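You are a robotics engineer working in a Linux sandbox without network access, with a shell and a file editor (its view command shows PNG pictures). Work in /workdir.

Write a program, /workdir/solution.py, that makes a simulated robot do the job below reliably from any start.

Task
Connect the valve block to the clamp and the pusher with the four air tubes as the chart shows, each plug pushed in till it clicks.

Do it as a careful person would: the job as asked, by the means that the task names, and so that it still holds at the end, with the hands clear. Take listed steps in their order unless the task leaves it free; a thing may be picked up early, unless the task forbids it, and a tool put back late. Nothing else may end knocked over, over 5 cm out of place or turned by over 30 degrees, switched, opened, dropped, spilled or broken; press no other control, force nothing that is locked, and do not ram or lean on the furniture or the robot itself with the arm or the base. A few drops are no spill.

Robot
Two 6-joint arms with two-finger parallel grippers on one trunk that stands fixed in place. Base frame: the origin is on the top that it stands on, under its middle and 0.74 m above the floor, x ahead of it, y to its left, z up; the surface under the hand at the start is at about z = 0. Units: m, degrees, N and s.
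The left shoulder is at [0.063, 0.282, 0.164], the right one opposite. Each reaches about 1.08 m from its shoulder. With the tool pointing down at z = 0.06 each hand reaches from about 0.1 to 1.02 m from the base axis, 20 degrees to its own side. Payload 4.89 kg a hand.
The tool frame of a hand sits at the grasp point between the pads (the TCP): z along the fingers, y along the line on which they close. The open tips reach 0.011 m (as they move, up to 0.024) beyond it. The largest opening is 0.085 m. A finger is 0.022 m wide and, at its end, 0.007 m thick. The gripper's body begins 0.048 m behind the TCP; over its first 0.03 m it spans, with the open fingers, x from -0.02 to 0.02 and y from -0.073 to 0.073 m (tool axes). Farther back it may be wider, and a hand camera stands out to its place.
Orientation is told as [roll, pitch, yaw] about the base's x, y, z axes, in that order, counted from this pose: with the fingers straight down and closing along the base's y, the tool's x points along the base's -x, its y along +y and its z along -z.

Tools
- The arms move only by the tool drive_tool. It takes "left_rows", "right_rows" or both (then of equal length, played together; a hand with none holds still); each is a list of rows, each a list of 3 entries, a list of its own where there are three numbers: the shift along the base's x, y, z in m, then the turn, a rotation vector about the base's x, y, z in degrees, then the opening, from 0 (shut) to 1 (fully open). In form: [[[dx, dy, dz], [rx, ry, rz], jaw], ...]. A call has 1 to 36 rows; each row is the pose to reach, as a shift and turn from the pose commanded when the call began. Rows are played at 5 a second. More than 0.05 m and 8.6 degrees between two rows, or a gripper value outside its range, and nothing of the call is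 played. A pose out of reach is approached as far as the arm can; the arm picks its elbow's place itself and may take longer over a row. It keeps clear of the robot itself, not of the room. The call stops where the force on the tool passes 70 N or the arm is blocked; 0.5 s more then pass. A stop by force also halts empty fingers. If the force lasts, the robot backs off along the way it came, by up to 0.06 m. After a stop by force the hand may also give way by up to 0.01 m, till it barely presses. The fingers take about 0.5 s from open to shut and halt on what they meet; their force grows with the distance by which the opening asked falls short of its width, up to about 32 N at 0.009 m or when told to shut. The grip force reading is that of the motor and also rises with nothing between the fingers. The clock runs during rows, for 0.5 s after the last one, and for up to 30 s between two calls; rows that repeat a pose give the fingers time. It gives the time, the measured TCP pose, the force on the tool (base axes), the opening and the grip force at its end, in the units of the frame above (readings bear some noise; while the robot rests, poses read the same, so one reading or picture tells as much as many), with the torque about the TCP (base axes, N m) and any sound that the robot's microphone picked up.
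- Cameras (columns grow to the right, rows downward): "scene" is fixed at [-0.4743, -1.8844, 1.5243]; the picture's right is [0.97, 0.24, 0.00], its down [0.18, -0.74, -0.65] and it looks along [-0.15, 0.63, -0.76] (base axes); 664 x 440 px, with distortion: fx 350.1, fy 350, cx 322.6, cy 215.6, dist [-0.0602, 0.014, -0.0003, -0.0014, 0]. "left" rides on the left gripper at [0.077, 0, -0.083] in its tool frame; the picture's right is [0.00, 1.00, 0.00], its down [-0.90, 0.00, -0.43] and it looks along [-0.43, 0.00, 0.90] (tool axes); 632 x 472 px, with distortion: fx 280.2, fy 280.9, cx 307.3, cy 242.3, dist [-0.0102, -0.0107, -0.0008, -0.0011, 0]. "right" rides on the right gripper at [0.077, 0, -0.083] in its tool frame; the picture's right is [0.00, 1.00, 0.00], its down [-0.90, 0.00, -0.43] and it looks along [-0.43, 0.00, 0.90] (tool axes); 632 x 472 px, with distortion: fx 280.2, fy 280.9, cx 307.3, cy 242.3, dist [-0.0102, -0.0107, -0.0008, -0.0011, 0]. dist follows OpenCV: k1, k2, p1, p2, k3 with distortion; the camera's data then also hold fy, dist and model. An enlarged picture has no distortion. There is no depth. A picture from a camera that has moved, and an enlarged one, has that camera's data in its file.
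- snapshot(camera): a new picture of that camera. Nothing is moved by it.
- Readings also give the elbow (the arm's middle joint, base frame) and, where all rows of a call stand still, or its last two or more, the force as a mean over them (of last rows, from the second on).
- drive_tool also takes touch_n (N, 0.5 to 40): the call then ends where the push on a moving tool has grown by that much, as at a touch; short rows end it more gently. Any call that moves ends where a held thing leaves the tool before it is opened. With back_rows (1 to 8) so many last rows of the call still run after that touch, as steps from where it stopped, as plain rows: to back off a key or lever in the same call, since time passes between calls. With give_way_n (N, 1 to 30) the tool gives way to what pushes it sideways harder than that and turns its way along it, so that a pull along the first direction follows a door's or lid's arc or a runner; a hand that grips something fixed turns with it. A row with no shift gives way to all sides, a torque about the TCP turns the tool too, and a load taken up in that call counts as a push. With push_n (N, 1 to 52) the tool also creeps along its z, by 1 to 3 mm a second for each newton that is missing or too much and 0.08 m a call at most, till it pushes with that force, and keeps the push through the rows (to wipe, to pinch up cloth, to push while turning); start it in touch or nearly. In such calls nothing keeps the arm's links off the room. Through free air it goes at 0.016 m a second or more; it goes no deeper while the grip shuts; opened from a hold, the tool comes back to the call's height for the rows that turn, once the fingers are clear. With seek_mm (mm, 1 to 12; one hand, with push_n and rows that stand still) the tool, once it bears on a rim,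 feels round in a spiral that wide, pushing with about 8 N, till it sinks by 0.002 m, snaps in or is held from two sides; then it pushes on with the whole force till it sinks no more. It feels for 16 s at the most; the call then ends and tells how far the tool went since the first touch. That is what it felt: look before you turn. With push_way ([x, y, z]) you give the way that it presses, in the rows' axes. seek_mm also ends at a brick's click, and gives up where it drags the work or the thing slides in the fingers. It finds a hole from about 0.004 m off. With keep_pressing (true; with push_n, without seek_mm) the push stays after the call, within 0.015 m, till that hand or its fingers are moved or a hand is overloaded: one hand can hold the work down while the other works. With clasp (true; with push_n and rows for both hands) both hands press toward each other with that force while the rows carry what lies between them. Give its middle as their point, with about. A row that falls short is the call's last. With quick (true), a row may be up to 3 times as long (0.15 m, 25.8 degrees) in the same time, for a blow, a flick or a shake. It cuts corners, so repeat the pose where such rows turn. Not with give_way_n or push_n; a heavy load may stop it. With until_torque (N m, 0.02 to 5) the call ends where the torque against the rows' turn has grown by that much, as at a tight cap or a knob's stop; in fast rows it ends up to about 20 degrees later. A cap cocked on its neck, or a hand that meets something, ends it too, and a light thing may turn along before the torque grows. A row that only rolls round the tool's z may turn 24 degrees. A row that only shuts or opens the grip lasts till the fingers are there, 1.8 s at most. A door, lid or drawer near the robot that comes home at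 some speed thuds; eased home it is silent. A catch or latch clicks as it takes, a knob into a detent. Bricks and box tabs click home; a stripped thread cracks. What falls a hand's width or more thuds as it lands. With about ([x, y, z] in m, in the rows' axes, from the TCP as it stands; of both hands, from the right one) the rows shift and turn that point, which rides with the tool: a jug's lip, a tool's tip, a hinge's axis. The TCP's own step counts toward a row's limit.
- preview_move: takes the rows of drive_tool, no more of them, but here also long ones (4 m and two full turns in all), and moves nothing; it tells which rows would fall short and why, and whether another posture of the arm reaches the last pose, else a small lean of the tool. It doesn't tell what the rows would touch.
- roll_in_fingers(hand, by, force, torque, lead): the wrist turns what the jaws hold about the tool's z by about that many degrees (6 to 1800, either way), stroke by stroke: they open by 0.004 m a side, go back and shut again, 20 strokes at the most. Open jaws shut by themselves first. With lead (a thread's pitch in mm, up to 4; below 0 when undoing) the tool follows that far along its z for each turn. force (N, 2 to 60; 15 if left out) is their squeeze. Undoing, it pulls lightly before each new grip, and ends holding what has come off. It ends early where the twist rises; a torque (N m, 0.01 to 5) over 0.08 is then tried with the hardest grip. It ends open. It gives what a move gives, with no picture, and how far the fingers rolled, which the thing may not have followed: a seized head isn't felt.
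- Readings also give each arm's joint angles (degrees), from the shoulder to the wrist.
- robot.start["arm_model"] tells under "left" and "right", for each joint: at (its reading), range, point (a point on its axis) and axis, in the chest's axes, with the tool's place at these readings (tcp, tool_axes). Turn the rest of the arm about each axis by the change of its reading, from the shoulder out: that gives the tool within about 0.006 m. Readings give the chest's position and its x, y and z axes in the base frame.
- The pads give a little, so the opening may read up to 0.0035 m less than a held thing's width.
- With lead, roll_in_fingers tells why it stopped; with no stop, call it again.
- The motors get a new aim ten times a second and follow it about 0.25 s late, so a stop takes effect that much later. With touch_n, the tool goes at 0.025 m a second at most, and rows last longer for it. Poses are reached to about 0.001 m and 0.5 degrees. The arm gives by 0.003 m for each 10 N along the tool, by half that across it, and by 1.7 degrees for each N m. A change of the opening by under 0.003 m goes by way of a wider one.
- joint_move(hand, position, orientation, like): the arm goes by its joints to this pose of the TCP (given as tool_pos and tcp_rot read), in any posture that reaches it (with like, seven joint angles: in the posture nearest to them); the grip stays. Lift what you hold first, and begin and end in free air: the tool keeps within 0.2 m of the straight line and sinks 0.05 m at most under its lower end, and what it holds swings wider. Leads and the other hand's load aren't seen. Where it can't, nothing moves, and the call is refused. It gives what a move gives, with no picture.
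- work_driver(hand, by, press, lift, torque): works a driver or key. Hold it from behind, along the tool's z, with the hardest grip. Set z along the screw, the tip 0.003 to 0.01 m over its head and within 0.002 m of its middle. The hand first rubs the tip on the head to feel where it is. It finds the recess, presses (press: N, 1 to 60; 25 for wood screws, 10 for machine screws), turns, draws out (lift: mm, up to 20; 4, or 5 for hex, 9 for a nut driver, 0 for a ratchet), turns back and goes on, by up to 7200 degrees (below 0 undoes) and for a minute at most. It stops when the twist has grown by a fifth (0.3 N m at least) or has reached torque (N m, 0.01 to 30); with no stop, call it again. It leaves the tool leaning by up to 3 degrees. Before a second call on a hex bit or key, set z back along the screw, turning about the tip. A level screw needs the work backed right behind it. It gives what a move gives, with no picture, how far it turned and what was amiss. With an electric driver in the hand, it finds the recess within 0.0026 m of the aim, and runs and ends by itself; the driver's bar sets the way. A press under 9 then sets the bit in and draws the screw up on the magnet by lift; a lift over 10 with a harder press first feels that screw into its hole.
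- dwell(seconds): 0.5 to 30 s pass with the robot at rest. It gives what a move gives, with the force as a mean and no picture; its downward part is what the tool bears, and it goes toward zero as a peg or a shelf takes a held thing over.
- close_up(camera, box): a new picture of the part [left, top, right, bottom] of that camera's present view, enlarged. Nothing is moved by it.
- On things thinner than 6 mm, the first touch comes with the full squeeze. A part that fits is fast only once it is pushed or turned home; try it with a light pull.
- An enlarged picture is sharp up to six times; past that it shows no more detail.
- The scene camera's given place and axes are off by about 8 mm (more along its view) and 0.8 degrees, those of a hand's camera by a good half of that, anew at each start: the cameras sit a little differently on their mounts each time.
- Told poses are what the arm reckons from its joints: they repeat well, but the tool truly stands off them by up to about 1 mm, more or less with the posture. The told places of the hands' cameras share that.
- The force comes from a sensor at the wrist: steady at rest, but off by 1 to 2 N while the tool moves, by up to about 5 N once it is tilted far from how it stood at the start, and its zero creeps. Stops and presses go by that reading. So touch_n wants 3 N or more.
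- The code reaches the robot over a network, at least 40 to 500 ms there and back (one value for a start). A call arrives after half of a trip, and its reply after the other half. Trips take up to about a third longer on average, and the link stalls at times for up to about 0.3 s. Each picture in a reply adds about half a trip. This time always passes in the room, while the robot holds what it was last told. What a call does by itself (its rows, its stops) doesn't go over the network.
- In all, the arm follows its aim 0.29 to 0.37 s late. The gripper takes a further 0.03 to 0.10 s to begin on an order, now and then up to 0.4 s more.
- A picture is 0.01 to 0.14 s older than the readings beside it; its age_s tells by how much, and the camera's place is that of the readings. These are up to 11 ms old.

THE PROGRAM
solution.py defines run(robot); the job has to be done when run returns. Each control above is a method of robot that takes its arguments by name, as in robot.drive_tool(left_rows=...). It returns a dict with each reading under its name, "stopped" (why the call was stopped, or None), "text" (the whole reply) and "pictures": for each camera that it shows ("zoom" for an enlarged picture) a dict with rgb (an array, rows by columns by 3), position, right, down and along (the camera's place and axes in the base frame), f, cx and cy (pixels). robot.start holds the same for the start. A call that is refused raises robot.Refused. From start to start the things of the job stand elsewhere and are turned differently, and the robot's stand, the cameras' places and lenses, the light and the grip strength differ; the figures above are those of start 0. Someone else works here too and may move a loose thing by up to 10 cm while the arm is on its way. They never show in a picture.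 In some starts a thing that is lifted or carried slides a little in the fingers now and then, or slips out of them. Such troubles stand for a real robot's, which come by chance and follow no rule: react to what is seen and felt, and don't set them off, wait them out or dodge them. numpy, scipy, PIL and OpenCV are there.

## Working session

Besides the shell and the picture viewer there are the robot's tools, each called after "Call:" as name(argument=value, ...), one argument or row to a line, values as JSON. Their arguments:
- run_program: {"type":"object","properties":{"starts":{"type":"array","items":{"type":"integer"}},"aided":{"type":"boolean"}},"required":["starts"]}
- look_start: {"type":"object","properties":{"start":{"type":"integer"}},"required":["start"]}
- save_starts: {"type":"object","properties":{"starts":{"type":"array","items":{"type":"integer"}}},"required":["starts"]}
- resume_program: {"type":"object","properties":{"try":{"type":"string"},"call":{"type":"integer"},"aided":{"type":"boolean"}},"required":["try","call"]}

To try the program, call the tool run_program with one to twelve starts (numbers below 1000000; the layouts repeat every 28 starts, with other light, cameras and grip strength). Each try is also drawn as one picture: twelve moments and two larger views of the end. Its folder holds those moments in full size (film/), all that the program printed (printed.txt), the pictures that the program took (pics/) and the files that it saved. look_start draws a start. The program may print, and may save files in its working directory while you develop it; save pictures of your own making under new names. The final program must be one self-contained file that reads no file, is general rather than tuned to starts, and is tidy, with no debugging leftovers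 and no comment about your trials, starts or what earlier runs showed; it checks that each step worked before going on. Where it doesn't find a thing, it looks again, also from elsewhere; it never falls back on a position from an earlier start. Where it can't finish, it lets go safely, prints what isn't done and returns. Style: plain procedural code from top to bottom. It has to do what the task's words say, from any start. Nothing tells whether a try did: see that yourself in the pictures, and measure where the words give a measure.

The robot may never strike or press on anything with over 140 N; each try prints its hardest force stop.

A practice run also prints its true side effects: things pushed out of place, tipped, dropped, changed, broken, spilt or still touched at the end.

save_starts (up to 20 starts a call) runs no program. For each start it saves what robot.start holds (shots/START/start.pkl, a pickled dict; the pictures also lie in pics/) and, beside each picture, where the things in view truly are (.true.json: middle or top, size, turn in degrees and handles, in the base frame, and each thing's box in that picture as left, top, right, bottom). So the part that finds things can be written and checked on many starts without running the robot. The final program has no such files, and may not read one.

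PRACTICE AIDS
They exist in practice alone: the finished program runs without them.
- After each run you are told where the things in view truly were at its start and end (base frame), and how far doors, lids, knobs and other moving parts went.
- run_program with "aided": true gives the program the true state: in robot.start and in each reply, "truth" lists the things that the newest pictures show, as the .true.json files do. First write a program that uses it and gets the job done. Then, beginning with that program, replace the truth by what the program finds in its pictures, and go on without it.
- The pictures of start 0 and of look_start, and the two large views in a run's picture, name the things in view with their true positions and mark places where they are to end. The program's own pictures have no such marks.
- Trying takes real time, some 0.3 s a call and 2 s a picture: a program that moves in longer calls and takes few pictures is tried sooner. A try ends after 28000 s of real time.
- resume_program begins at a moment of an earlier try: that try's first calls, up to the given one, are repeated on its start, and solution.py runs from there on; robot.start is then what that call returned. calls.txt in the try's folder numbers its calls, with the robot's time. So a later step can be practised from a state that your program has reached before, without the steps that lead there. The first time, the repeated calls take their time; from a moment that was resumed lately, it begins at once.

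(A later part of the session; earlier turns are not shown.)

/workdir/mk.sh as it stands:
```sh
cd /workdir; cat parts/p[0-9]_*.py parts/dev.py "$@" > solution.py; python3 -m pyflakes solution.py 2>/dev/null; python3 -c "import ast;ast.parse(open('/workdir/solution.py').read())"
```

```bash
cd /workdir && cat parts/p2_ports.py parts/p3_plugs.py parts/p4_tubes.py; cat show.py data.py build.py
```

```text
# ---------------------------------------------------------------- the ports

def port_place(fixture, name):
    """A port's mouth, for a fixture given as (x, y, yaw of the way into the ports)."""
    return np.array([fixture[0], fixture[1], PORT_Z]) + PORTS[name] * heading(fixture[2] + 90)


def guess_fixture(view):
    """Finds the row of blue port rings in a picture. Returns the fixture, or None."""
    blue = colours(view)["blue"]
    count, _, stats, middles = cv2.connectedComponentsWithStats((blue > 0.16).astype(np.uint8))
    if count < 6:
        return None
    spots = on_plane(view, middles[1:], PORT_Z * UP)
    scale = np.linalg.norm(spots - view["eye"], axis=1) / view["lens"][0, 0]
    width = stats[1:, 2:4].max(axis=1) * scale
    spots = spots[(width > 0.014) & (width < 0.036) & (stats[1:, 4] > 12)][:, :2]
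    offsets = np.array(list(PORTS.values()))
    best = (4, None)
    for first in spots:
        for second in spots:
            way = first - second
            length = np.linalg.norm(way)
            if length < 0.09 or abs(wrap(yaw_of(way) - 90)) > 45:
                continue
            for high, low in zip(*np.nonzero(abs((offsets[:, None] - offsets) / length - 1) < 0.08)):
                stride = way / (offsets[high] - offsets[low])
                middle = first - offsets[high] * stride
                misses = np.linalg.norm(middle + offsets[:, None, None] * stride - spots, axis=2).min(axis=1)
                score = np.clip(1.3 - misses / 0.006, 0, 1).sum()
                if score > best[0]:
                    best = (score, np.array([middle[0], middle[1], yaw_of(way) - 90]))
    return best[1]


def find_ring(view, tint, place, yaw, reach):
    """The pixel of a port ring's centre near its expected place; None unless it shows whole."""
    cell = 0.0004
    inner, outer = RING_RADII
    half = int((outer + 0.003) / cell)
    grid = np.arange(-half - int(reach / cell), half + int(reach / cell) + 1) * cell
    left = heading(yaw + 90)
    pixels = project(view, place + grid[None, :, None] * left + grid[:, None, None] * UP)
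    patch = sample(tint["blue"], pixels)
    radius = np.hypot(*np.mgrid[-half:half + 1, -half:half + 1]) * cell
    ring = cv2.GaussianBlur(((radius > inner) & (radius < outer)).astype(np.float32), (0, 0), 2.0)
    match = cv2.matchTemplate(patch, ring, cv2.TM_CCOEFF_NORMED)
    row, column = np.unravel_index(np.argmax(match), match.shape)
    if match[row, column] < 0.75 or not (0 < row < len(match) - 1 and 0 < column < len(match) - 1):
        return None
    window = np.s_[row:row + 2 * half + 1, column:column + 2 * half + 1]
    light = sample(tint["light"], pixels)[window]
    around = light[(radius > outer + 0.001) & (radius < outer + 0.003)]
    if patch[window][ring > 0.8].mean() < 0.15 or around.min() < 0.5 * np.median(around):
        return None
    shift = []
    for a, b, c in (match[row, column - 1:column + 2], match[row - 1:row + 2, column]):
        shift.append(0.5 * (a - c) / (a - 2 * b + c) * cell)
    return project(view, place + (grid[column + half] + shift[0]) * left + (grid[row + half] + shift[1]) * UP)


def sight_rings(view, fixture, reach):
    """The rings that a view shows from in front: (view, port, pixel) for each."""
    tint = colours(view)
    sightings = []
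    for name in PORTS:
        place = port_place(fixture, name)
        if unit(place - view["eye"]) @ heading(fixture[2]) > 0.3:
            pixel = find_ring(view, tint, place, fixture[2], reach)
            if pixel is not None:
                sightings.append((view, name, pixel))
    return sightings


def fit_fixture(sightings, fixture, mount):
    """Fits the fixture's place and the camera mount's error to the ring sightings of one hand."""
    def misses(x):
        pixels = [project(mounted(view, x[3:]), port_place(x[:3], name)) - pixel for view, name, pixel in sightings]
        return np.concatenate(pixels + [x[3:6] * 0.2 / 0.006, x[6:] * 0.2 / 0.01])

    fit = least_squares(misses, np.r_[fixture, mount], loss="soft_l1", f_scale=0.4,
                        x_scale=[0.001, 0.001, 0.1] + [0.001] * 3 + [0.002] * 3)
    return fit.x[:3], fit.x[3:], float(np.median(abs(fit.fun[:-6])))


def search_fixture(job, hand):
    """Looks over the bench from several places till the row of ports shows."""
    for x, y, z, pitch in [(0.24, -0.06, 0.23, -10), (0.24, 0.08, 0.2, -18), (0.26, -0.18, 0.2, -18),
                           (0.34, -0.05, 0.22, -15), (0.2, -0.08, 0.18, -5)]:
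        travel(job, hand, [x, y, z], turn(0, pitch), opening=FULL_GAP)
        fixture = guess_fixture(look(job, hand))
        if fixture is not None:
            return fixture
    return None


def calibrate(job, hand, fixture):
    """Views the ports from several sides to learn both their place and how the camera sits."""
    park(job, other(hand))
    sightings = []
    stations = [(0.0, 0.17, 0.19, 0, -12), (0.10, 0.14, 0.16, -35, -12), (-0.10, 0.14, 0.16, 35, -12),
                (0.0, 0.13, 0.125, 0, -25), (0.14, 0.13, 0.17, 5, 0), (-0.14, 0.13, 0.17, -5, 0),
                (0.0, 0.12, 0.16, -40, -10), (0.0, 0.12, 0.16, 40, -10),
                (0.2, 0.13, 0.16, -45, -10), (-0.2, 0.13, 0.16, 45, -10)]
    views = []
    for left, back, height, yaw, pitch in stations:
        rotation = turn(fixture[2] + yaw, pitch)
        eye = np.array([fixture[0], fixture[1], PORT_Z + height]) + turn(fixture[2]) @ [-back, left, 0]
        position = eye - rotation @ [-0.077, 0, 0.083]
        position[2] = max(position[2], 0.155)
        if not is_clear(job, hand, [(position, rotation)]) or not travel(job, hand, position, rotation, FULL_GAP):
            continue
        views.append(look(job, hand))
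        sightings += sight_rings(views[-1], fixture, 0.016)
        if len(sightings) >= 4:
            fixture, job["mount"][hand], _ = fit_fixture(sightings, fixture, job["mount"][hand])
        yaws = [yaw_of(view["tool"][1][:, 0]) for view in views]
        if len(views) >= 6 and np.ptp(yaws) > 60:
            break
    sightings = [s for view in views for s in sight_rings(mounted(view, job["mount"][hand]), fixture, 0.004)]
    if len(sightings) < 12:
        return False
    job["fixture"][hand], job["mount"][hand], miss = fit_fixture(sightings, fixture, job["mount"][hand])
    debug("calibrated", hand, len(views), len(sightings), job["fixture"][hand], job["mount"][hand], miss)
    return miss < 0.6


# ---------------------------------------------------------------- the plugs

def materials(view):
    """How surely each pixel shows brass, a blue or black tube, or a part of the robot, from 0 to 1."""
    if "materials" not in view:
        tint = colours(view)
        size = int(0.024 * view["lens"][0, 0] / view["eye"][2]) | 1
        square = np.ones((size, size), np.uint8)
        ground = cv2.morphologyEx(cv2.GaussianBlur(tint["light"], (0, 0), 1.5), cv2.MORPH_CLOSE, square)
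        ground = np.minimum(ground, 1.15 * cv2.blur(ground, (2 * size, 2 * size)))
        dark = (1 - tint["light"] / np.maximum(ground, 0.05)) * (ground > 0.4)
        blue = np.clip((tint["blue"] - 0.12) / 0.28, 0, 1)
        brass = np.clip((tint["brass"] - 0.09) / 0.16, 0, 1)
        black = np.clip((dark - 0.27) / 0.25, 0, 1) * np.clip(1 - 2 * (blue + brass), 0, 1)
        hidden = (ground < 0.4) | (cv2.dilate(cv2.erode(blue, square), square, iterations=2) > 0.3)
        view["materials"] = {"brass": brass, "blue": blue * ~hidden, "black": (black * ~hidden).astype(np.float32),
                             "hidden": hidden.astype(np.float32)}
    return view["materials"]


def plug_outline(view, ways, tip, way):
    """Soft masks of a plug's stem and of its collar with the tube's start, along unit rays."""
    offset = view["eye"] - tip
    cosine = ways @ -way
    sine = np.sqrt(1 - cosine ** 2)
    distance = (offset @ -way * cosine - ways @ offset) / sine ** 2
    back = offset @ -way + distance * cosine
    aside = abs(np.cross(ways, way) @ offset) / sine
    blur = np.linalg.norm(offset) * (2.0 / view["lens"][0, 0]) + 0.0006

    def cylinder(first, last, radius):
        bulge = np.sqrt(np.maximum(radius ** 2 - aside ** 2, 0)) * abs(cosine)
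        inside = np.minimum(radius - aside, np.minimum(back - first, last - back) * sine + bulge)
        return np.clip(0.5 + inside / blur, 0, 1)

    stem, body = cylinder(0, STEM, STEM_RADIUS), cylinder(STEM, HEX_END, HEX_RADIUS)
    tail = np.maximum(cylinder(HEX_END, PLUG_END, COLLAR_RADIUS), cylinder(PLUG_END, PLUG_END + 0.02, TUBE_RADIUS))
    if offset @ -way > HEX_END / 2:
        return stem * (1 - body), tail
    return stem, tail * (1 - body)


def pixels_near(view, first, last, reach):
    """The pixels within a distance of a line in space, and their unit rays."""
    ends = project(view, np.array([first, last]))
    scale = view["lens"][0, 0] / ((first + last) / 2 - view["eye"]).dot(view["axes"][:, 2])
    mask = np.zeros(view["rgb"].shape[:2], np.uint8)
    cv2.line(mask, *[tuple(int(c) for c in end) for end in ends], 1, int(2 * reach * scale) + 1)
    every = 1 + len(rows) // 5000
    rows, columns = rows[::every], columns[::every]
    if len(rows) < 20:
        return None
    ways = rays(view, np.column_stack([columns, rows]))
    return (rows, columns), ways / np.linalg.norm(ways, axis=1)[:, None]


def fit_plug(view, colour, tip, yaw):
    """Refines the pose of a plug that lies on the bench. Returns the plug with a score up to 1."""
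    near = pixels_near(view, tip, tip - 0.045 * heading(yaw), 0.012)
    if near is None:
        return None
    brass, tail = materials(view)["brass"][near[0]], materials(view)[colour][near[0]]

    def outline(x):
        return plug_outline(view, near[1], np.array([x[0], x[1], PLUG_Z]), heading(x[2]))

    def misses(x):
        stem_mask, tail_mask = outline(x)
        return np.r_[stem_mask - brass, 0.6 * (tail_mask - tail)]

    x = least_squares(misses, [tip[0], tip[1], yaw], x_scale=[0.001, 0.001, 2], max_nfev=15).x
    stem_mask, tail_mask = outline(x)
    stem_seen = (stem_mask @ brass) / max(stem_mask @ stem_mask, 1)
    tail_seen = (tail_mask @ tail) / max(tail_mask @ tail_mask, 1)
    tip = np.array([x[0], x[1], PLUG_Z])
    body = project(view, tip - np.linspace(0.02, 0.03, 5)[None, :, None] * heading(x[2]))
    stain = max(sample(materials(view)[name], body).mean() for name in ("brass", "blue"))
    return {"colour": colour, "tip": tip, "yaw": wrap(x[2]),
            "score": min(stem_seen, 1) ** 0.5 * min(tail_seen, 1) * (1 - stain)}


def plug_point(plug, back):
    return plug["tip"] - np.multiply.outer(back, heading(plug["yaw"]))


def fixture_depth(fixture, points):
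    """How far points lie behind the fixture's face; below zero before or beside it."""
    offset = (np.asarray(points) - [fixture[0], fixture[1], 0]) @ turn(fixture[2])
    return np.minimum(offset[..., 0], 0.42 - abs(offset[..., 1]))


def find_plugs(view, fixture):
    """The plugs that lie loose on the bench in a view."""
    maps = materials(view)
    _, _, stats, middles = cv2.connectedComponentsWithStats((maps["brass"] > 0.5).astype(np.uint8))
    candidates = []
    for area, middle in zip(stats[1:, 4], middles[1:]):
        spot = on_plane(view, middle, PLUG_Z * UP)[0]
        distance = np.linalg.norm(spot - view["eye"])
        area = area * (distance / view["lens"][0, 0]) ** 2
        if fixture_depth(fixture, spot) > 0.002 or distance > 0.6 or not 8e-6 < area < 4e-4 or rays(view, middle)[0, 2] > -0.2:
            continue
        yaws = np.arange(0, 360, 5.0)
        ways = heading(yaws)
        slant = np.clip(ways @ (spot - view["eye"]) / view["eye"][2], 0, 1.5)
        tips = spot + ways * (0.006 - 0.0057 * slant)[:, None]
        line = project(view, tips[:, None] - np.array([.02, .025, .03, .041, .044, .047, .051, .055])[:, None] * ways[:, None])
        for colour in ("blue", "black"):
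            seen = sample(maps[colour], line)
            score = seen[:, 3:].mean(axis=1) - 0.7 * seen[:, :3].mean(axis=1)
            score = ndimage.gaussian_filter1d(score, 0.7, mode="wrap")
            for k in np.nonzero((score > 0.3) & (score == ndimage.maximum_filter1d(score, 5, mode="wrap")))[0]:
                candidates.append(fit_plug(view, colour, tips[k], yaws[k]))
    plugs = []
    for plug in sorted(filter(None, candidates), key=lambda plug: -plug["score"]):
        rivals = [np.linalg.norm(plug_point(plug, back) - plug_point(kept, back))
                  for kept in plugs for back in (0.005, 0.025, 0.043)]
        if plug["score"] > 0.45 and min(rivals, default=1) > 0.0055:
            plugs.append(plug)
    return plugs


# ---------------------------------------------------------------- the tubes

def seated_plug(fixture, port, colour):
    return {"colour": colour, "port": port, "yaw": fixture[2],
            "tip": port_place(fixture, port) + STEM * heading(fixture[2])}


def tube_start(view, plug):
    """Where on the bench a plug's tube seems to leave the collar, and in which direction."""
    first, second = on_plane(view, project(view, plug_point(plug, [PLUG_END, PLUG_END + 0.01])), TUBE_RADIUS * UP)
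    return first, yaw_of(second - first)


def trace(view, plug, others):
    """Follows a plug's tube through a view. For each other plug: (cost, path) of the best way to it."""
    maps = materials(view)
    own = cv2.GaussianBlur(maps[plug["colour"]], (0, 0), 0.8)
    cover = np.maximum(maps["blue" if plug["colour"] == "black" else "black"], maps["hidden"])
    evidence = np.maximum(own, 0.6 * cv2.dilate(cover, np.ones((3, 3), np.uint8)))
    ends = [tube_start(view, end) for end in others]
    point, yaw = tube_start(view, plug)
    paths, yaws, costs = point[None, None], np.array([yaw]), np.zeros(1)
    bends = np.arange(-24.0, 25.0, 6.0)
    best = [(np.inf, None)] * len(others)
    for step in range(1, int(1.3 * TUBE_LENGTH / TRACE_STEP)):
        yaws = yaws[:, None] + bends
        points = paths[:, -1, None] + TRACE_STEP * heading(yaws)
        costs = costs[:, None] + 1 - sample(evidence, project(view, points)) + 0.3 * (bends / 24) ** 2
        points, yaws, costs = points.reshape(-1, 3), yaws.ravel(), costs.ravel()
        order = np.argsort(costs)
        cells = np.round(np.column_stack([points[order, :2] / 0.003, yaws[order] / 12]))
        keep = order[np.sort(np.unique(cells, axis=0, return_index=True)[1])[:400]]
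        paths = np.concatenate([paths[keep // len(bends)], points[keep, None]], axis=1)
        yaws, costs = yaws[keep], costs[keep]
        for k, (point, yaw) in enumerate(ends if step * TRACE_STEP > 0.75 * TUBE_LENGTH else []):
            there = (np.linalg.norm(paths[:, -1] - point, axis=1) < 0.005) & (abs(wrap(yaws - yaw + 180)) < 45)
            if there.any() and costs[there][0] / step < best[k][0]:
                best[k] = (costs[there][0] / step, paths[there][0])
    return best


def find_tubes(view, plugs):
    """Pairs the plugs of a view by the tubes between them. Doubtful pairs are left out."""
    links = []
    for k, plug in enumerate(plugs):
        others = [end for end in plugs[k + 1:] if end["colour"] == plug["colour"]]
        if others:
            links += [{"ends": (plug, end), "cost": cost, "path": path}
                      for end, (cost, path) in zip(others, trace(view, plug, others)) if cost < 0.3]
    tubes = []
    for link in links:
        rivals = [rival["cost"] for rival in links if rival is not link
                  and any(a is b for a in rival["ends"] for b in link["ends"])]
        if link["cost"] < min(rivals, default=0.2) - 0.03:
            tubes.append(link)
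    return tubes


def raised_path(view, tube):
    """A tube's path in space: it stands out level from a port and sinks toward a loose plug."""
    length = np.arange(len(tube["path"])) * TRACE_STEP
    heights = np.full(len(length), TUBE_RADIUS)
    seated = ["port" in end for end in tube["ends"]]
    for held, run in zip(seated, (length, length[::-1])):
        if held:
            heights = np.maximum(heights, np.interp(run, [0, 0.06, 0.18], [PORT_Z, 0.04, 0.04 if all(seated) else 0]))
    share = (view["eye"][2] - heights) / (view["eye"][2] - TUBE_RADIUS)
    return view["eye"] + (tube["path"] - view["eye"]) * share[:, None]


def finer(path):
    steps = np.arange(0, len(path) - 0.9, 1 / 3)
    return np.column_stack([np.interp(steps, np.arange(len(path)), column) for column in path.T])


def plug_body(plug):
    """Points along a plug's middle and sides."""
    sides = plug_point(plug, np.linspace(STEM, HEX_END, 7))
    aside = HEX_RADIUS * heading(plug["yaw"] + 90)
    return np.vstack([plug_point(plug, np.linspace(0, PLUG_END, 10)), sides + aside, sides - aside])


def lies_under(view, tube, upper):
    """Whether a tube of the other colour, or a finished one, passes over a tube."""
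    colour, above = tube["ends"][0]["colour"], upper["ends"][0]["colour"]
    path = finer(tube["path"])
    pixels = project(view, path)
    crossing = cKDTree(project(view, finer(upper["path"]))).query(pixels)[0] < 1.5
    if colour == above:
        return upper["seated"] == 2 and bool((crossing & (path[:, 2] < 0.02)).any())
    seen = sample(materials(view)[above] - materials(view)[colour], pixels[None])[0]
    return bool(crossing.any()) and seen[crossing].mean() > 0


def read_bench(view, fixture, seated):
    """What a view from above shows: the tubes, and points of all that may be in the fingers' way."""
    maps = materials(view)
    loose = find_plugs(view, fixture)
    plugs = [seated_plug(fixture, port, colour) for port, colour in seated.items()] + loose
    tubes = find_tubes(view, plugs)
    for tube in tubes:
        tube["path"] = raised_path(view, tube)
        tube["seated"] = sum("port" in end for end in tube["ends"])
    for tube in tubes:
        tube["under"] = [upper for upper in tubes if upper is not tube and lies_under(view, tube, upper)]
    stray = (maps["blue"] + maps["black"] + maps["brass"] > 0.8).astype(np.uint8)
    scale = view["lens"][0, 0] / view["eye"][2]
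    for line, width in [(tube["path"], 0.024) for tube in tubes] + [(plug_body(plug)[:10], 0.04) for plug in plugs]:
        cv2.polylines(stray, [project(view, line).astype(np.int32)], False, 0, int(width * scale))
    pixels = np.argwhere(cv2.morphologyEx(stray, cv2.MORPH_OPEN, np.ones((3, 3), np.uint8)))[::6, ::-1]
    spots = on_plane(view, np.vstack([[0, 0], pixels]), TUBE_RADIUS * UP)
    things = [spots[fixture_depth(fixture, spots) < -0.008]] + [plug_body(plug) for plug in plugs]
    return {"fixture": fixture, "tubes": tubes, "loose": loose,
            "things": np.vstack(things + [finer(tube["path"]) for tube in tubes])}


import sys; sys.path.insert(0,'/workdir')
from data import *; from mont import mont
run=sys.argv[1]; d=load(f'/workdir/runs/{run}')
sel=eval('np.r_['+sys.argv[2]+']') if len(sys.argv)>2 else range(len(d['views']))
cols=int(sys.argv[3]) if len(sys.argv)>3 else 4
w=2000//cols if cols>2 else 800
V=[d['views'][i] for i in sel if i<len(d['views'])]
mont([v['rgb'][:,:,::-1].copy() for v in V],'/workdir/tmp/m.png',cols,w,int(w*.75),[f"{v['n']} {v['hand']} {v['by']}" for v in V])
print(len(d['views']))
import pickle,glob,cv2,numpy as np,os
def load(run):
    d=pickle.load(open(f'{run}/dump.pkl','rb'))
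    for v in d['views']: v['rgb']=cv2.imdecode(v['rgb'],1)
    return d
def true_plugs(truth):
    out=[]
    for t in truth or []:
        if 'plug' in t['name']:
            a=np.radians(t['yaw']+90); ti=np.radians(t['tilt']); d=np.array([np.cos(a)*np.sin(ti),np.sin(a)*np.sin(ti),-np.cos(ti)])
            out.append(dict(colour=t['name'].split()[0],tip=np.array(t['centre'])+0.0235*d+[0,0,0.0004],yaw=(t['yaw']+270)%360-180,way=d,box=t.get('box')))
    return out
import glob
def lib(*names):
    src=''.join(open(f).read() for f in sorted(glob.glob('/workdir/parts/p[0-9]_*.py')))
    g={'debug':lambda *a:None}
    exec(compile(src,'lib','exec'),g)
    return g
def draw(g,v,b):
    import cv2,numpy as np
    im=v['rgb'][:,:,::-1].copy()
    for t in b['tubes']:
        cv2.polylines(im,[g['project'](v,t['path']).astype(np.int32)],False,(0,0,255) if t['under'] else (0,255,0),1)
        p=g['project'](v,t['path'][len(t['path'])//2]).astype(int)
        cv2.putText(im,f"{t['cost']:.2f} {len(t['path'])*6}",(int(p[0])-30,int(p[1])-6),0,0.45,(255,255,255),1)
    for p in b['loose']:
        a,c=g['project'](v,np.array([p['tip'],g['plug_point'](p,0.047)])).astype(int)
        cv2.line(im,tuple(map(int,a)),tuple(map(int,c)),(0,255,255),1)
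    return im
```

```bash
cd /workdir && sh mk.sh && python -c "import ast;ast.parse(open('solution.py').read())"
```

```text
(no output)
```

Call:
run_program(
  starts=[0,1,2,3,4,5,7,10,11,13,20,24],
  aided=true,
)

```text
start 0: the program ran to its end; ended at 354 s after 208 calls; force stops 0; side effects: none; picture: runs/014_start0/film.png
truly, at the start (base frame, m): blue air tube middle [0.222, -0.033, 0.006]; blue tube plug middle [0.328, -0.067, 0.007], turned -62.0 degrees; blue tube plug middle [0.263, 0.073, 0.007], turned -66.0 degrees; blue air tube middle [0.194, -0.249, 0.003]; blue tube plug middle [0.247, -0.35, 0.007], turned -108.0 degrees; blue tube plug middle [0.296, -0.198, 0.007], turned -108.0 degrees; black air tube middle [0.214, 0.389, 0.003]; black tube plug middle [0.279, 0.296, 0.007], turned -101.0 degrees; black air tube middle [0.233, -0.06, 0.003]; black tube plug middle [0.305, -0.145, 0.007], turned -93.0 degrees; black tube plug middle [0.322, 0.009, 0.007], turned -97.0 degrees; tubing chart middle [0.66, 0.028, 0.133], turned -87.0 degrees
truly, at the end (base frame, m): blue air tube middle [0.311, -0.079, 0.043]; blue tube plug middle [0.394, -0.16, 0.05], turned -90.0 degrees; blue tube plug middle [0.388, 0.005, 0.049], turned -89.0 degrees; blue air tube middle [0.314, 0.138, 0.041]; blue tube plug middle [0.394, 0.055, 0.05], turned -90.0 degrees; blue tube plug middle [0.394, 0.22, 0.05], turned -90.0 degrees; black air tube middle [0.32, 0.202, 0.044]; black tube plug middle [0.394, 0.105, 0.049], turned -91.0 degrees; black air tube middle [0.32, -0.142, 0.042]; black tube plug middle [0.394, -0.24, 0.05], turned -90.0 degrees; black tube plug middle [0.394, -0.045, 0.05], turned -90.0 degrees
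All four tubes are connected.

start 1: the program ran to its end; ended at 309 s after 190 calls; force stops 0; side effects: none; picture: runs/014_start1/film.png
truly, at the start (base frame, m): blue air tube middle [0.192, 0.057, 0.003]; blue tube plug middle [0.226, -0.037, 0.007], turned -112.0 degrees; blue tube plug middle [0.293, 0.056, 0.007], turned -139.0 degrees; blue air tube middle [0.178, -0.266, 0.003]; blue tube plug middle [0.228, -0.369, 0.007], turned -109.0 degrees; blue tube plug middle [0.281, -0.218, 0.007], turned -109.0 degrees; black air tube middle [0.147, 0.194, 0.003]; black tube plug middle [0.243, 0.208, 0.007], turned -30.0 degrees; black tube plug middle [0.169, 0.295, 0.007], turned -59.0 degrees; black air tube middle [0.176, 0.006, 0.006]; black tube plug middle [0.211, -0.103, 0.007], turned -118.0 degrees; black tube plug middle [0.282, 0.036, 0.007], turned -122.0 degrees; parts bin middle [0.6, -0.55, 0.063], turned -93.0 degrees; tubing chart middle [0.605, -0.107, 0.133], turned -93.0 degrees
truly, at the end (base frame, m): blue air tube middle [0.197, -0.033, 0.003]; blue tube plug middle [0.239, -0.159, 0.007], turned -125.0 degrees; blue tube plug middle [0.295, 0.051, 0.007], turned -90.0 degrees; blue air tube middle [0.168, -0.084, 0.006]; blue tube plug middle [0.188, -0.21, 0.007], turned -133.0 degrees; blue tube plug middle [0.282, -0.031, 0.007], turned -105.0 degrees; black air tube middle [0.267, 0.1, 0.042]; black tube plug middle [0.344, 0.005, 0.05], turned -90.0 degrees; black tube plug middle [0.338, 0.2, 0.049], turned -90.0 degrees; black air tube middle [0.266, -0.246, 0.042]; black tube plug middle [0.345, -0.34, 0.05], turned -90.0 degrees; black tube plug middle [0.338, -0.146, 0.05], turned -86.0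 degrees
Not connected: [('3', 'blue', 'PUSHER SHUT'), ('2', 'blue', 'CLAMP SHUT')]

start 2: the program ran to its end; ended at 344 s after 181 calls; force stops 0; side effects: none; picture: runs/014_start2/film.png
truly, at the start (base frame, m): blue air tube middle [0.207, 0.115, 0.003]; blue tube plug middle [0.275, 0.028, 0.007], turned -95.0 degrees; blue tube plug middle [0.3, 0.18, 0.007], turned -99.0 degrees; blue air tube middle [0.185, -0.319, 0.003]; blue tube plug middle [0.294, -0.353, 0.007], turned -63.0 degrees; black air tube middle [0.244, 0.303, 0.003]; black tube plug middle [0.348, 0.257, 0.007], turned -69.0 degrees; black air tube middle [0.262, -0.065, 0.003]; black tube plug middle [0.341, -0.146, 0.007], turned -91.0 degrees; black tube plug middle [0.345, 0.014, 0.007], turned -90.0 degrees; tubing chart middle [0.662, 0.101, 0.133], turned -92.0 degrees
truly, at the end (base frame, m): blue air tube middle [0.314, -0.078, 0.043]; blue tube plug middle [0.394, -0.16, 0.05], turned -90.0 degrees; blue tube plug middle [0.394, 0.005, 0.05], turned -90.0 degrees; blue air tube middle [0.314, 0.139, 0.042]; blue tube plug middle [0.394, 0.055, 0.05], turned -90.0 degrees; blue tube plug middle [0.394, 0.22, 0.05], turned -90.0 degrees; black air tube middle [0.32, 0.202, 0.045]; black tube plug middle [0.394, 0.105, 0.05], turned -90.0 degrees; black tube plug middle [0.394, 0.3, 0.05], turned -90.0 degrees; black air tube middle [0.32, -0.143, 0.041]; black tube plug middle [0.394, -0.24, 0.05], turned -90.0 degrees; black tube plug middle [0.394, -0.045, 0.05], turned -90.0 degrees
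All four tubes are connected.

start 3: the program ran to its end; ended at 273 s after 169 calls; force stops 0; side effects: none; picture: runs/014_start3/film.png
truly, at the start (base frame, m): blue air tube middle [0.261, 0.117, 0.003]; blue tube plug middle [0.349, 0.045, 0.007], turned -85.0 degrees; blue tube plug middle [0.335, 0.204, 0.007], turned -85.0 degrees; blue tube plug middle [0.244, -0.257, 0.007], turned -57.0 degrees; black air tube middle [0.252, 0.225, 0.006]; black tube plug middle [0.344, 0.165, 0.008], turned -78.0 degrees; black tube plug middle [0.322, 0.304, 0.007], turned -90.0 degrees; black air tube middle [0.242, -0.068, 0.003]; black tube plug middle [0.302, -0.165, 0.007], turned -104.0 degrees; black tube plug middle [0.34, -0.009, 0.007], turned -104.0 degrees; tubing chart middle [0.635, 0.095, 0.133], turned -94.0 degrees
truly, at the end (base frame, m): blue air tube middle [0.314, 0.138, 0.04]; blue tube plug middle [0.394, 0.055, 0.049], turned -89.0 degrees; blue tube plug middle [0.394, 0.22, 0.05], turned -90.0 degrees; blue air tube middle [0.314, -0.077, 0.043]; blue tube plug middle [0.394, -0.16, 0.05], turned -90.0 degrees; blue tube plug middle [0.394, 0.005, 0.049], turned -90.0 degrees; black air tube middle [0.32, 0.202, 0.044]; black tube plug middle [0.394, 0.105, 0.05], turned -90.0 degrees; black tube plug middle [0.394, 0.3, 0.05], turned -90.0 degrees; black air tube middle [0.32, -0.141, 0.041]; black tube plug middle [0.394, -0.24, 0.05], turned -90.0 degrees; black tube plug middle [0.394, -0.045, 0.05], turned -90.0 degrees
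All four tubes are connected.

start 4: the program ran to its end; ended at 298 s after 174 calls; force stops 0; side effects: none; picture: runs/014_start4/film.png
truly, at the start (base frame, m): blue tube plug middle [0.312, 0.184, 0.007], turned -111.0 degrees; blue air tube middle [0.238, -0.271, 0.003]; blue tube plug middle [0.283, -0.376, 0.007], turned -112.0 degrees; blue tube plug middle [0.344, -0.227, 0.007], turned -112.0 degrees; black tube plug middle [0.289, -0.172, 0.007], turned -89.0 degrees; black tube plug middle [0.287, -0.012, 0.007], turned -89.0 degrees; tubing chart middle [0.64, 0.167, 0.133], turned -83.0 degrees; parts bin middle [0.65, -0.45, 0.063], turned -93.0 degrees
truly, at the end (base frame, m): blue air tube middle [0.314, 0.136, 0.042]; blue tube plug middle [0.394, 0.055, 0.05], turned -90.0 degrees; blue tube plug middle [0.394, 0.22, 0.05], turned -90.0 degrees; blue air tube middle [0.314, -0.077, 0.043]; blue tube plug middle [0.394, -0.16, 0.049], turned -90.0 degrees; blue tube plug middle [0.394, 0.005, 0.05], turned -90.0 degrees; black air tube middle [0.319, 0.201, 0.045]; black tube plug middle [0.394, 0.105, 0.05], turned -90.0 degrees; black tube plug middle [0.394, 0.3, 0.049], turned -90.0 degrees; black air tube middle [0.32, -0.143, 0.04]; black tube plug middle [0.394, -0.24, 0.05], turned -91.0 degrees; black tube plug middle [0.394, -0.045, 0.05], turned -89.0 degrees
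All four tubes are connected.

start 5: the program ran to its end; ended at 346 s after 187 calls; force stops 0; side effects: none; picture: runs/014_start5/film.png
truly, at the start (base frame, m): blue air tube middle [0.222, 0.139, 0.003]; blue tube plug middle [0.324, 0.089, 0.007], turned -72.0 degrees; blue tube plug middle [0.274, 0.24, 0.007], turned -72.0 degrees; blue air tube middle [0.28, -0.361, 0.003]; blue tube plug middle [0.379, -0.418, 0.007], turned -75.0 degrees; blue tube plug middle [0.338, -0.263, 0.007], turned -75.0 degrees; black air tube middle [0.227, 0.419, 0.003]; black tube plug middle [0.337, 0.446, 0.007], turned -121.0 degrees; black air tube middle [0.235, -0.049, 0.003]; black tube plug middle [0.33, 0.013, 0.007], turned -101.0 degrees; tubing chart middle [0.66, -0.029, 0.133], turned -87.0 degrees; parts bin middle [0.65, -0.45, 0.063], turned -93.0 degrees
truly, at the end (base frame, m): blue air tube middle [0.314, -0.078, 0.044]; blue tube plug middle [0.394, -0.16, 0.05], turned -90.0 degrees; blue tube plug middle [0.395, 0.005, 0.05], turned -90.0 degrees; blue air tube middle [0.203, -0.497, 0.003]; blue tube plug middle [0.291, -0.569, 0.007], turned -82.0 degrees; blue tube plug middle [0.27, -0.392, 0.007], turned -71.0 degrees; black air tube middle [0.32, 0.202, 0.043]; black tube plug middle [0.394, 0.105, 0.05], turned -90.0 degrees; black tube plug middle [0.394, 0.3, 0.049], turned -90.0 degrees; black air tube middle [0.32, -0.142, 0.042]; black tube plug middle [0.394, -0.24, 0.05], turned -90.0 degrees; black tube plug middle [0.394, -0.045, 0.05], turned -90.0 degrees
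Not connected: [('2', 'blue', 'CLAMP SHUT')]

start 7: the program ran to its end; ended at 282 s after 281 calls; force stops 0; side effects: none; picture: runs/014_start7/film.png
truly, at the start (base frame, m): blue air tube middle [0.226, 0.102, 0.003]; blue tube plug middle [0.296, 0.01, 0.007], turned -99.0 degrees; blue tube plug middle [0.316, 0.164, 0.007], turned -103.0 degrees; blue air tube middle [0.204, -0.218, 0.003]; blue tube plug middle [0.254, -0.32, 0.007], turned -110.0 degrees; blue tube plug middle [0.308, -0.17, 0.007], turned -110.0 degrees; black air tube middle [0.245, 0.359, 0.003]; black tube plug middle [0.354, 0.327, 0.007], turned -62.0 degrees; black air tube middle [0.211, -0.024, 0.006]; black tube plug middle [0.3, -0.093, 0.007], turned -83.0 degrees; black tube plug middle [0.284, 0.062, 0.008], turned -85.0 degrees; tubing chart middle [0.641, 0.172, 0.133], turned -87.0 degrees
truly, at the end (base frame, m): blue air tube middle [0.314, -0.028, 0.046]; blue tube plug middle [0.395, -0.11, 0.05], turned -90.0 degrees; blue tube plug middle [0.394, 0.055, 0.05], turned -90.0 degrees; blue air tube middle [0.314, 0.188, 0.043]; blue tube plug middle [0.394, 0.105, 0.05], turned -90.0 degrees; blue tube plug middle [0.394, 0.27, 0.05], turned -90.0 degrees; black air tube middle [0.245, 0.359, 0.003]; black tube plug middle [0.354, 0.327, 0.007], turned -62.0 degrees; black air tube middle [0.32, -0.091, 0.043]; black tube plug middle [0.394, -0.19, 0.05], turned -90.0 degrees; black tube plug middle [0.394, 0.005, 0.05], turned -89.0 degrees
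Not connected: [('1', 'black', 'CLAMP OPEN')]

start 10: the program ran to its end; ended at 285 s after 170 calls; force stops 0; side effects: none; picture: runs/014_start10/film.png
truly, at the start (base frame, m): blue air tube middle [0.234, 0.046, 0.006]; blue tube plug middle [0.337, -0.001, 0.007], turned -68.0 degrees; blue air tube middle [0.254, -0.136, 0.003]; blue tube plug middle [0.364, -0.144, 0.007], turned -140.0 degrees; black air tube middle [0.254, 0.176, 0.003]; black tube plug middle [0.34, 0.102, 0.007], turned -86.0 degrees; black tube plug middle [0.329, 0.261, 0.007], turned -86.0 degrees; black air tube middle [0.277, -0.121, 0.006]; black tube plug middle [0.344, -0.207, 0.007], turned -95.0 degrees; black tube plug middle [0.371, -0.061, 0.007], turned -102.0 degrees; tubing chart middle [0.662, -0.142, 0.133], turned -88.0 degrees; parts bin middle [0.65, -0.5, 0.063], turned -93.0 degrees
truly, at the end (base frame, m): blue air tube middle [0.314, 0.086, 0.046]; blue tube plug middle [0.394, 0.005, 0.05], turned -90.0 degrees; blue tube plug middle [0.394, 0.17, 0.05], turned -90.0 degrees; blue air tube middle [0.314, -0.127, 0.045]; blue tube plug middle [0.395, -0.21, 0.05], turned -90.0 degrees; blue tube plug middle [0.395, -0.045, 0.05], turned -90.0 degrees; black air tube middle [0.32, 0.152, 0.043]; black tube plug middle [0.394, 0.055, 0.05], turned -90.0 degrees; black tube plug middle [0.394, 0.25, 0.05], turned -90.0 degrees; black air tube middle [0.32, -0.192, 0.042]; black tube plug middle [0.395, -0.29, 0.05], turned -90.0 degrees; black tube plug middle [0.395, -0.095, 0.05], turned -90.0 degrees
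All four tubes are connected.

start 11: the program ran to its end; ended at 776 s after 511 calls; force stops 0; side effects: none; picture: runs/014_start11/film.png
truly, at the start (base frame, m): blue air tube middle [0.118, 0.138, 0.003]; blue tube plug middle [0.171, 0.037, 0.007], turned -106.0 degrees; blue tube plug middle [0.221, 0.192, 0.007], turned -106.0 degrees; blue air tube middle [0.122, -0.189, 0.003]; blue tube plug middle [0.239, -0.17, 0.007], turned -123.0 degrees; black air tube middle [0.081, 0.155, 0.006]; black tube plug middle [0.189, 0.132, 0.008], turned -58.0 degrees; black tube plug middle [0.116, 0.257, 0.007], turned -66.0 degrees; black air tube middle [0.121, -0.141, 0.006]; black tube plug middle [0.205, -0.218, 0.007], turned -88.0 degrees; black tube plug middle [0.199, -0.061, 0.007], turned -90.0 degrees; tubing chart middle [0.547, -0.108, 0.133], turned -86.0 degrees; parts bin middle [0.55, -0.5, 0.063], turned -93.0 degrees
truly, at the end (base frame, m): blue air tube middle [0.151, 0.042, 0.022]; blue tube plug middle [0.294, 0.005, 0.05], turned -89.0 degrees; blue tube plug middle [0.099, 0.164, 0.008], turned -16.0 degrees; blue air tube middle [0.214, -0.126, 0.044]; blue tube plug middle [0.294, -0.21, 0.05], turned -90.0 degrees; blue tube plug middle [0.294, -0.045, 0.05], turned -90.0 degrees; black air tube middle [0.22, 0.152, 0.045]; black tube plug middle [0.294, 0.055, 0.05], turned -90.0 degrees; black tube plug middle [0.294, 0.25, 0.05], turned -90.0 degrees; black air tube middle [0.22, -0.193, 0.042]; black tube plug middle [0.295, -0.29, 0.05], turned -90.0 degrees; black tube plug middle [0.294, -0.095, 0.05], turned -89.0 degrees
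Not connected: [('2', 'blue', 'CLAMP SHUT')]

start 13: the program ran to its end; ended at 354 s after 229 calls; force stops 0; side effects: none; picture: runs/014_start13/film.png
truly, at the start (base frame, m): blue tube plug middle [0.318, 0.043, 0.007], turned -97.0 degrees; blue tube plug middle [0.336, 0.202, 0.007], turned -97.0 degrees; blue air tube middle [0.246, -0.171, 0.003]; blue tube plug middle [0.342, -0.231, 0.007], turned -78.0 degrees; blue tube plug middle [0.31, -0.076, 0.007], turned -77.0 degrees; black air tube middle [0.212, 0.415, 0.003]; black tube plug middle [0.324, 0.433, 0.007], turned -126.0 degrees; black tube plug middle [0.324, -0.173, 0.008], turned -86.0 degrees; black tube plug middle [0.309, -0.013, 0.007], turned -85.0 degrees; tubing chart middle [0.645, -0.033, 0.133], turned -95.0 degrees; parts bin middle [0.65, -0.45, 0.063], turned -93.0 degrees
truly, at the end (base frame, m): blue air tube middle [0.314, 0.136, 0.042]; blue tube plug middle [0.394, 0.055, 0.05], turned -90.0 degrees; blue tube plug middle [0.394, 0.22, 0.05], turned -90.0 degrees; blue air tube middle [0.313, -0.076, 0.045]; blue tube plug middle [0.394, -0.16, 0.049], turned -89.0 degrees; blue tube plug middle [0.394, 0.005, 0.05], turned -90.0 degrees; black air tube middle [0.317, 0.203, 0.045]; black tube plug middle [0.39, 0.105, 0.049], turned -91.0 degrees; black tube plug middle [0.395, 0.3, 0.05], turned -90.0 degrees; black air tube middle [0.32, -0.142, 0.042]; black tube plug middle [0.394, -0.24, 0.05], turned -90.0 degrees; black tube plug middle [0.394, -0.045, 0.05], turned -88.0 degrees
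All four tubes are connected.

start 20: the program ran to its end; ended at 275 s after 184 calls; force stops 0; side effects: none; picture: runs/014_start20/film.png
truly, at the start (base frame, m): blue air tube middle [0.267, 0.135, 0.003]; blue tube plug middle [0.35, 0.057, 0.007], turned -89.0 degrees; blue tube plug middle [0.347, 0.217, 0.007], turned -89.0 degrees; blue air tube middle [0.231, -0.281, 0.003]; blue tube plug middle [0.28, -0.383, 0.007], turned -110.0 degrees; blue tube plug middle [0.334, -0.232, 0.007], turned -110.0 degrees; black air tube middle [0.206, 0.334, 0.003]; black tube plug middle [0.267, 0.238, 0.007], turned -103.0 degrees; black tube plug middle [0.302, 0.395, 0.007], turned -103.0 degrees; black air tube middle [0.239, -0.049, 0.003]; black tube plug middle [0.292, -0.15, 0.007], turned -108.0 degrees; black tube plug middle [0.34, 0.002, 0.007], turned -108.0 degrees; tubing chart middle [0.635, -0.014, 0.133], turned -92.0 degrees; parts bin middle [0.65, -0.45, 0.063], turned -93.0 degrees
truly, at the end (base frame, m): blue air tube middle [0.314, 0.137, 0.041]; blue tube plug middle [0.394, 0.055, 0.05], turned -90.0 degrees; blue tube plug middle [0.394, 0.22, 0.05], turned -90.0 degrees; blue air tube middle [0.314, -0.077, 0.045]; blue tube plug middle [0.395, -0.16, 0.05], turned -90.0 degrees; blue tube plug middle [0.394, 0.005, 0.05], turned -90.0 degrees; black air tube middle [0.32, 0.202, 0.044]; black tube plug middle [0.394, 0.105, 0.05], turned -91.0 degrees; black tube plug middle [0.394, 0.3, 0.05], turned -90.0 degrees; black air tube middle [0.32, -0.141, 0.043]; black tube plug middle [0.394, -0.24, 0.05], turned -90.0 degrees; black tube plug middle [0.394, -0.045, 0.05], turned -90.0 degrees
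All four tubes are connected.

start 24: the program ran to its end; ended at 398 s after 229 calls; force stops 0; side effects: none; picture: runs/014_start24/film.png
truly, at the start (base frame, m): blue air tube middle [0.232, 0.043, 0.006]; blue tube plug middle [0.312, -0.034, 0.008], turned -89.0 degrees; blue tube plug middle [0.316, 0.113, 0.007], turned -96.0 degrees; blue air tube middle [0.171, -0.272, 0.003]; blue tube plug middle [0.276, -0.317, 0.007], turned -69.0 degrees; blue tube plug middle [0.218, -0.168, 0.007], turned -69.0 degrees; black air tube middle [0.264, 0.394, 0.003]; black tube plug middle [0.346, 0.314, 0.007], turned -90.0 degrees; black tube plug middle [0.345, 0.474, 0.007], turned -90.0 degrees; black air tube middle [0.256, 0.007, 0.003]; black tube plug middle [0.312, -0.091, 0.007], turned -104.0 degrees; black tube plug middle [0.357, 0.067, 0.007], turned -102.0 degrees; tubing chart middle [0.66, 0.075, 0.133], turned -90.0 degrees; parts bin middle [0.65, -0.45, 0.063], turned -93.0 degrees
truly, at the end (base frame, m): blue air tube middle [0.314, -0.078, 0.04]; blue tube plug middle [0.394, -0.16, 0.05], turned -90.0 degrees; blue tube plug middle [0.394, 0.005, 0.05], turned -90.0 degrees; blue air tube middle [0.314, 0.139, 0.04]; blue tube plug middle [0.394, 0.055, 0.05], turned -90.0 degrees; blue tube plug middle [0.394, 0.22, 0.05], turned -90.0 degrees; black air tube middle [0.32, 0.202, 0.044]; black tube plug middle [0.394, 0.105, 0.05], turned -90.0 degrees; black tube plug middle [0.394, 0.3, 0.05], turned -90.0 degrees; black air tube middle [0.32, -0.141, 0.043]; black tube plug middle [0.394, -0.24, 0.05], turned -90.0 degrees; black tube plug middle [0.394, -0.045, 0.049], turned -89.0 degrees
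All four tubes are connected.
```

```bash
cd /workdir && cat runs/014_start0/log.txt | cut -c1-260
```

```text
calibrated right 6 36 [0.405 0.0305 -0.0475] [-0.002 -0.0082 -0.0046 -0.0032 -0.0091 -0.0018] 0.08065
calibrated left 6 35 [0.4041 0.0304 0.1064] [0.0017 -0 -0.0025 0.0094 -0.005 0.0106] 0.1377
 move (3, blue, PUSHER SHUT) 14 {hand:right, point:[0.3216 -0.0706 0.0075], yaw:27.66, lean:(0, 0), opening:0.032, at:0.288, port:PUSHER SHUT, cost:0.2611} None
  hover (([0.0005 0.0005 0], -0.3068))
  gap 0.0168
  carried None 0.0168 [-0.1 0.2 0.3] 
  tip [0.0012 1.133 0.4641] [30 0 -17.7] ([30.4 0.5 -17.3], -0)
  in False 0.004184 [-4.6 0.9 1.8] 
  home True 0.01358 [-0.2 0.5 -0.1] snap [13.58 0.0978 0.3165]
 move (3, blue, PUSHER SHUT) 17 {hand:right, point:[0.2637 0.0474 0.0075], yaw:57.39, lean:(0, 0), opening:0.032, at:0.3, port:3, cost:0.1148} None
  hover (([0.0001 0.001 0], 0.8163))
  gap 0.0168
  carried None 0.0168 [-0.4 0.4 0] 
  tip [0.0091 1.324 -1.951] [30 -0 -17.7] ([28.7 1 -19.5], -5)
  in False 0.004149 [-3.8 1.1 0.3] 
  home True 0.01165 [7 1.3 -2.9]  [11.65 0.2508 -0.9464]
  pull stopped in row 7 (right hand): the force on the tool changed by as much as was asked; the commanded pose now lies on the row's line, as far along as the tool got 0.007549 [-6.1 1.7 1.9]
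 not found from (0.1075, 0.03, 0.27) 5 1
 not found from (0.27, 0.02, 0.31) 4 3
 move (2, blue, CLAMP SHUT) 22 {hand:right, point:[0.2892 -0.1949 0.0075], yaw:-19.4, lean:(0, 0), opening:0.032, at:0.288, port:CLAMP SHUT, cost:1.12} None
  hover (([0.0006 0 0], 1.09))
  gap 0.0168
  carried None 0.0168 [0.1 0.1 0.4] 
  tip [-0.0044 1.49 0.847] [30 0 -17.7] ([30.2 0.5 -16.7], -0)
  in False 0.003909 [-4.8 -0.2 1.5] 
  home True 0.01271 [-0.8 0.6 0.3] snap [12.71 0.4006 0.8045]
 move (2, blue, CLAMP SHUT) 25 {hand:right, point:[0.2782 0.0059 0.0075], yaw:-53.71, lean:(0, 0), opening:0.025, at:0.3, port:2, cost:0.5983} None
  hover (([0.0007 0.0001 0], -0.52))
  not down [-0.0004 0.0002 0.0054]
 move (2, blue, CLAMP SHUT) 27 {hand:right, point:[0.2495 0.0497 0.003], yaw:-64.54, lean:(0, 0), opening:0.022, at:0.264, port:None, cost:1.364} ([0.2103 0.1006 0.003], -84.54)
  gap 0.0049
  carried None 0.0049 [0.3 0 -0.5] 
 move (2, blue, CLAMP SHUT) 28 {hand:right, point:[0.2291 0.0505 0.0075], yaw:-63.77, lean:(0, 0), opening:0.032, at:0.294, port:2, cost:0.1531} None
  hover (([0.0004 -0.0002 0], 0.5919))
  gap 0.0164
  carried None 0.0168 [0.1 0.1 -0.4] 
  tip [0 1.038 1.131] [30 -0 -17.7] ([29.9 0.1 -16.6], -0)
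  in False 0.005395 [-2.9 2.1 0.4] 
  home True 0.0134 [-0.6 0.1 -0.5] snap [13.4 0.4554 -0.1689]
 move (1, black, CLAMP OPEN) 31 {hand:left, point:[0.272 0.2974 0.0075], yaw:-10.41, lean:(6, 0), opening:0.032, at:0, port:1, cost:0.3208} None
  hover (([-0.0008 -0.0001 0], -0.9384))
  gap 0.0171
  carried None 0.0168 [-0.5 -0.2 0.1] 
  tip [-0.0207 0.7156 1.146] [29.84 -0 -15.68] ([31.8 -0.3 -15.5], 1)
  in True -0.0002192 [-0.6 -0.2 -0.4] 
  carried None 0.0168 [0.2 0.2 -0.3] 
  tip [-0.0121 0.3415 1.08] [30.05 -0 -15.66] ([32 0.4 -14.7], 3)
  in False 0.004695 [-4.5 0.2 1.9] 
  home True 0.01219 [-1.3 0.5 0.2] snap [12.19 0.0274 0.4707]
 move (1, black, CLAMP OPEN) 35 {hand:left, point:[0.2852 0.3019 0.0075], yaw:48.6, lean:(6, 0), opening:0.032, at:0.3, port:CLAMP OPEN, cost:0.2472} None
  hover (([0.0011 0.0003 0], -1.236))
  gap 0.0168
  carried None 0.0168 [-0.6 -0.1 -0.6] 
  tip [0.0105 1.318 -0.6838] [29.84 -0 -15.68] ([30 0.4 -15.7], 1)
  in False 0.005086 [-4.4 1.5 0.6] 
  home True 0.01459 [-1.6 -0.3 0.2] snap [14.59 0.632 -1.275]
 not found from (-0.1725, 0.03, 0.27) 2 1
 not found from (-0.27, 0.02, 0.31) 1 0
 not found from (0, 0.06, 0.31) 2 2
 not found from (-0.1725, 0.08, 0.2) 2 1
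 move (4, black, PUSHER OPEN) 42 {hand:left, point:[0.2523 0.0214 0.003], yaw:12.41, lean:(0, 0), opening:0.022, at:0.048, port:None, cost:1.714} ([0.2523 -0.0686 0.003], 12.41)
  gap 0.0056
  carried None 0.0056 [-0.3 0.4 -0.2] 
 move (4, black, PUSHER OPEN) 43 {hand:left, point:[0.3148 -0.0661 0.0075], yaw:-7.571, lean:(0, 0), opening:0.032, at:0.282, port:4, cost:0.6176} None
  hover (([0.0009 0.0003 0], -2.022))
  gap 0.0168
  carried None 0.0168 [-1.2 -0.4 -0.8] 
  tip [-0.0023 0.7514 0.583] [30 0 -17.7] ([31.3 0.2 -17.7], -0)
  in False 0.00413 [-6 0.8 1.8] 
  home True 0.01303 [-1.9 0.1 -0.3] snap [13.03 0.6522 0.9354]
 move (4, black, PUSHER OPEN) 46 {hand:right, point:[0.3165 -0.2063 0.0075], yaw:-21.02, lean:(0, 0), opening:0.032, at:0.3, port:PUSHER OPEN, cost:0.192} None
  hover (([0.002 0.0003 0], 0.9))
  gap 0.0164
  carried None 0.0164 [0.2 0.4 -0.7] 
  tip [-0.0047 1.359 1.009] [30 -0 -17.7] ([30.4 0.3 -16.8], 1)
  in False 0.004403 [-5.2 1.1 0.9] 
  home True 0.0135 [-0.6 0.4 -0.4] snap [13.5 0.7167 -0.1805]
```

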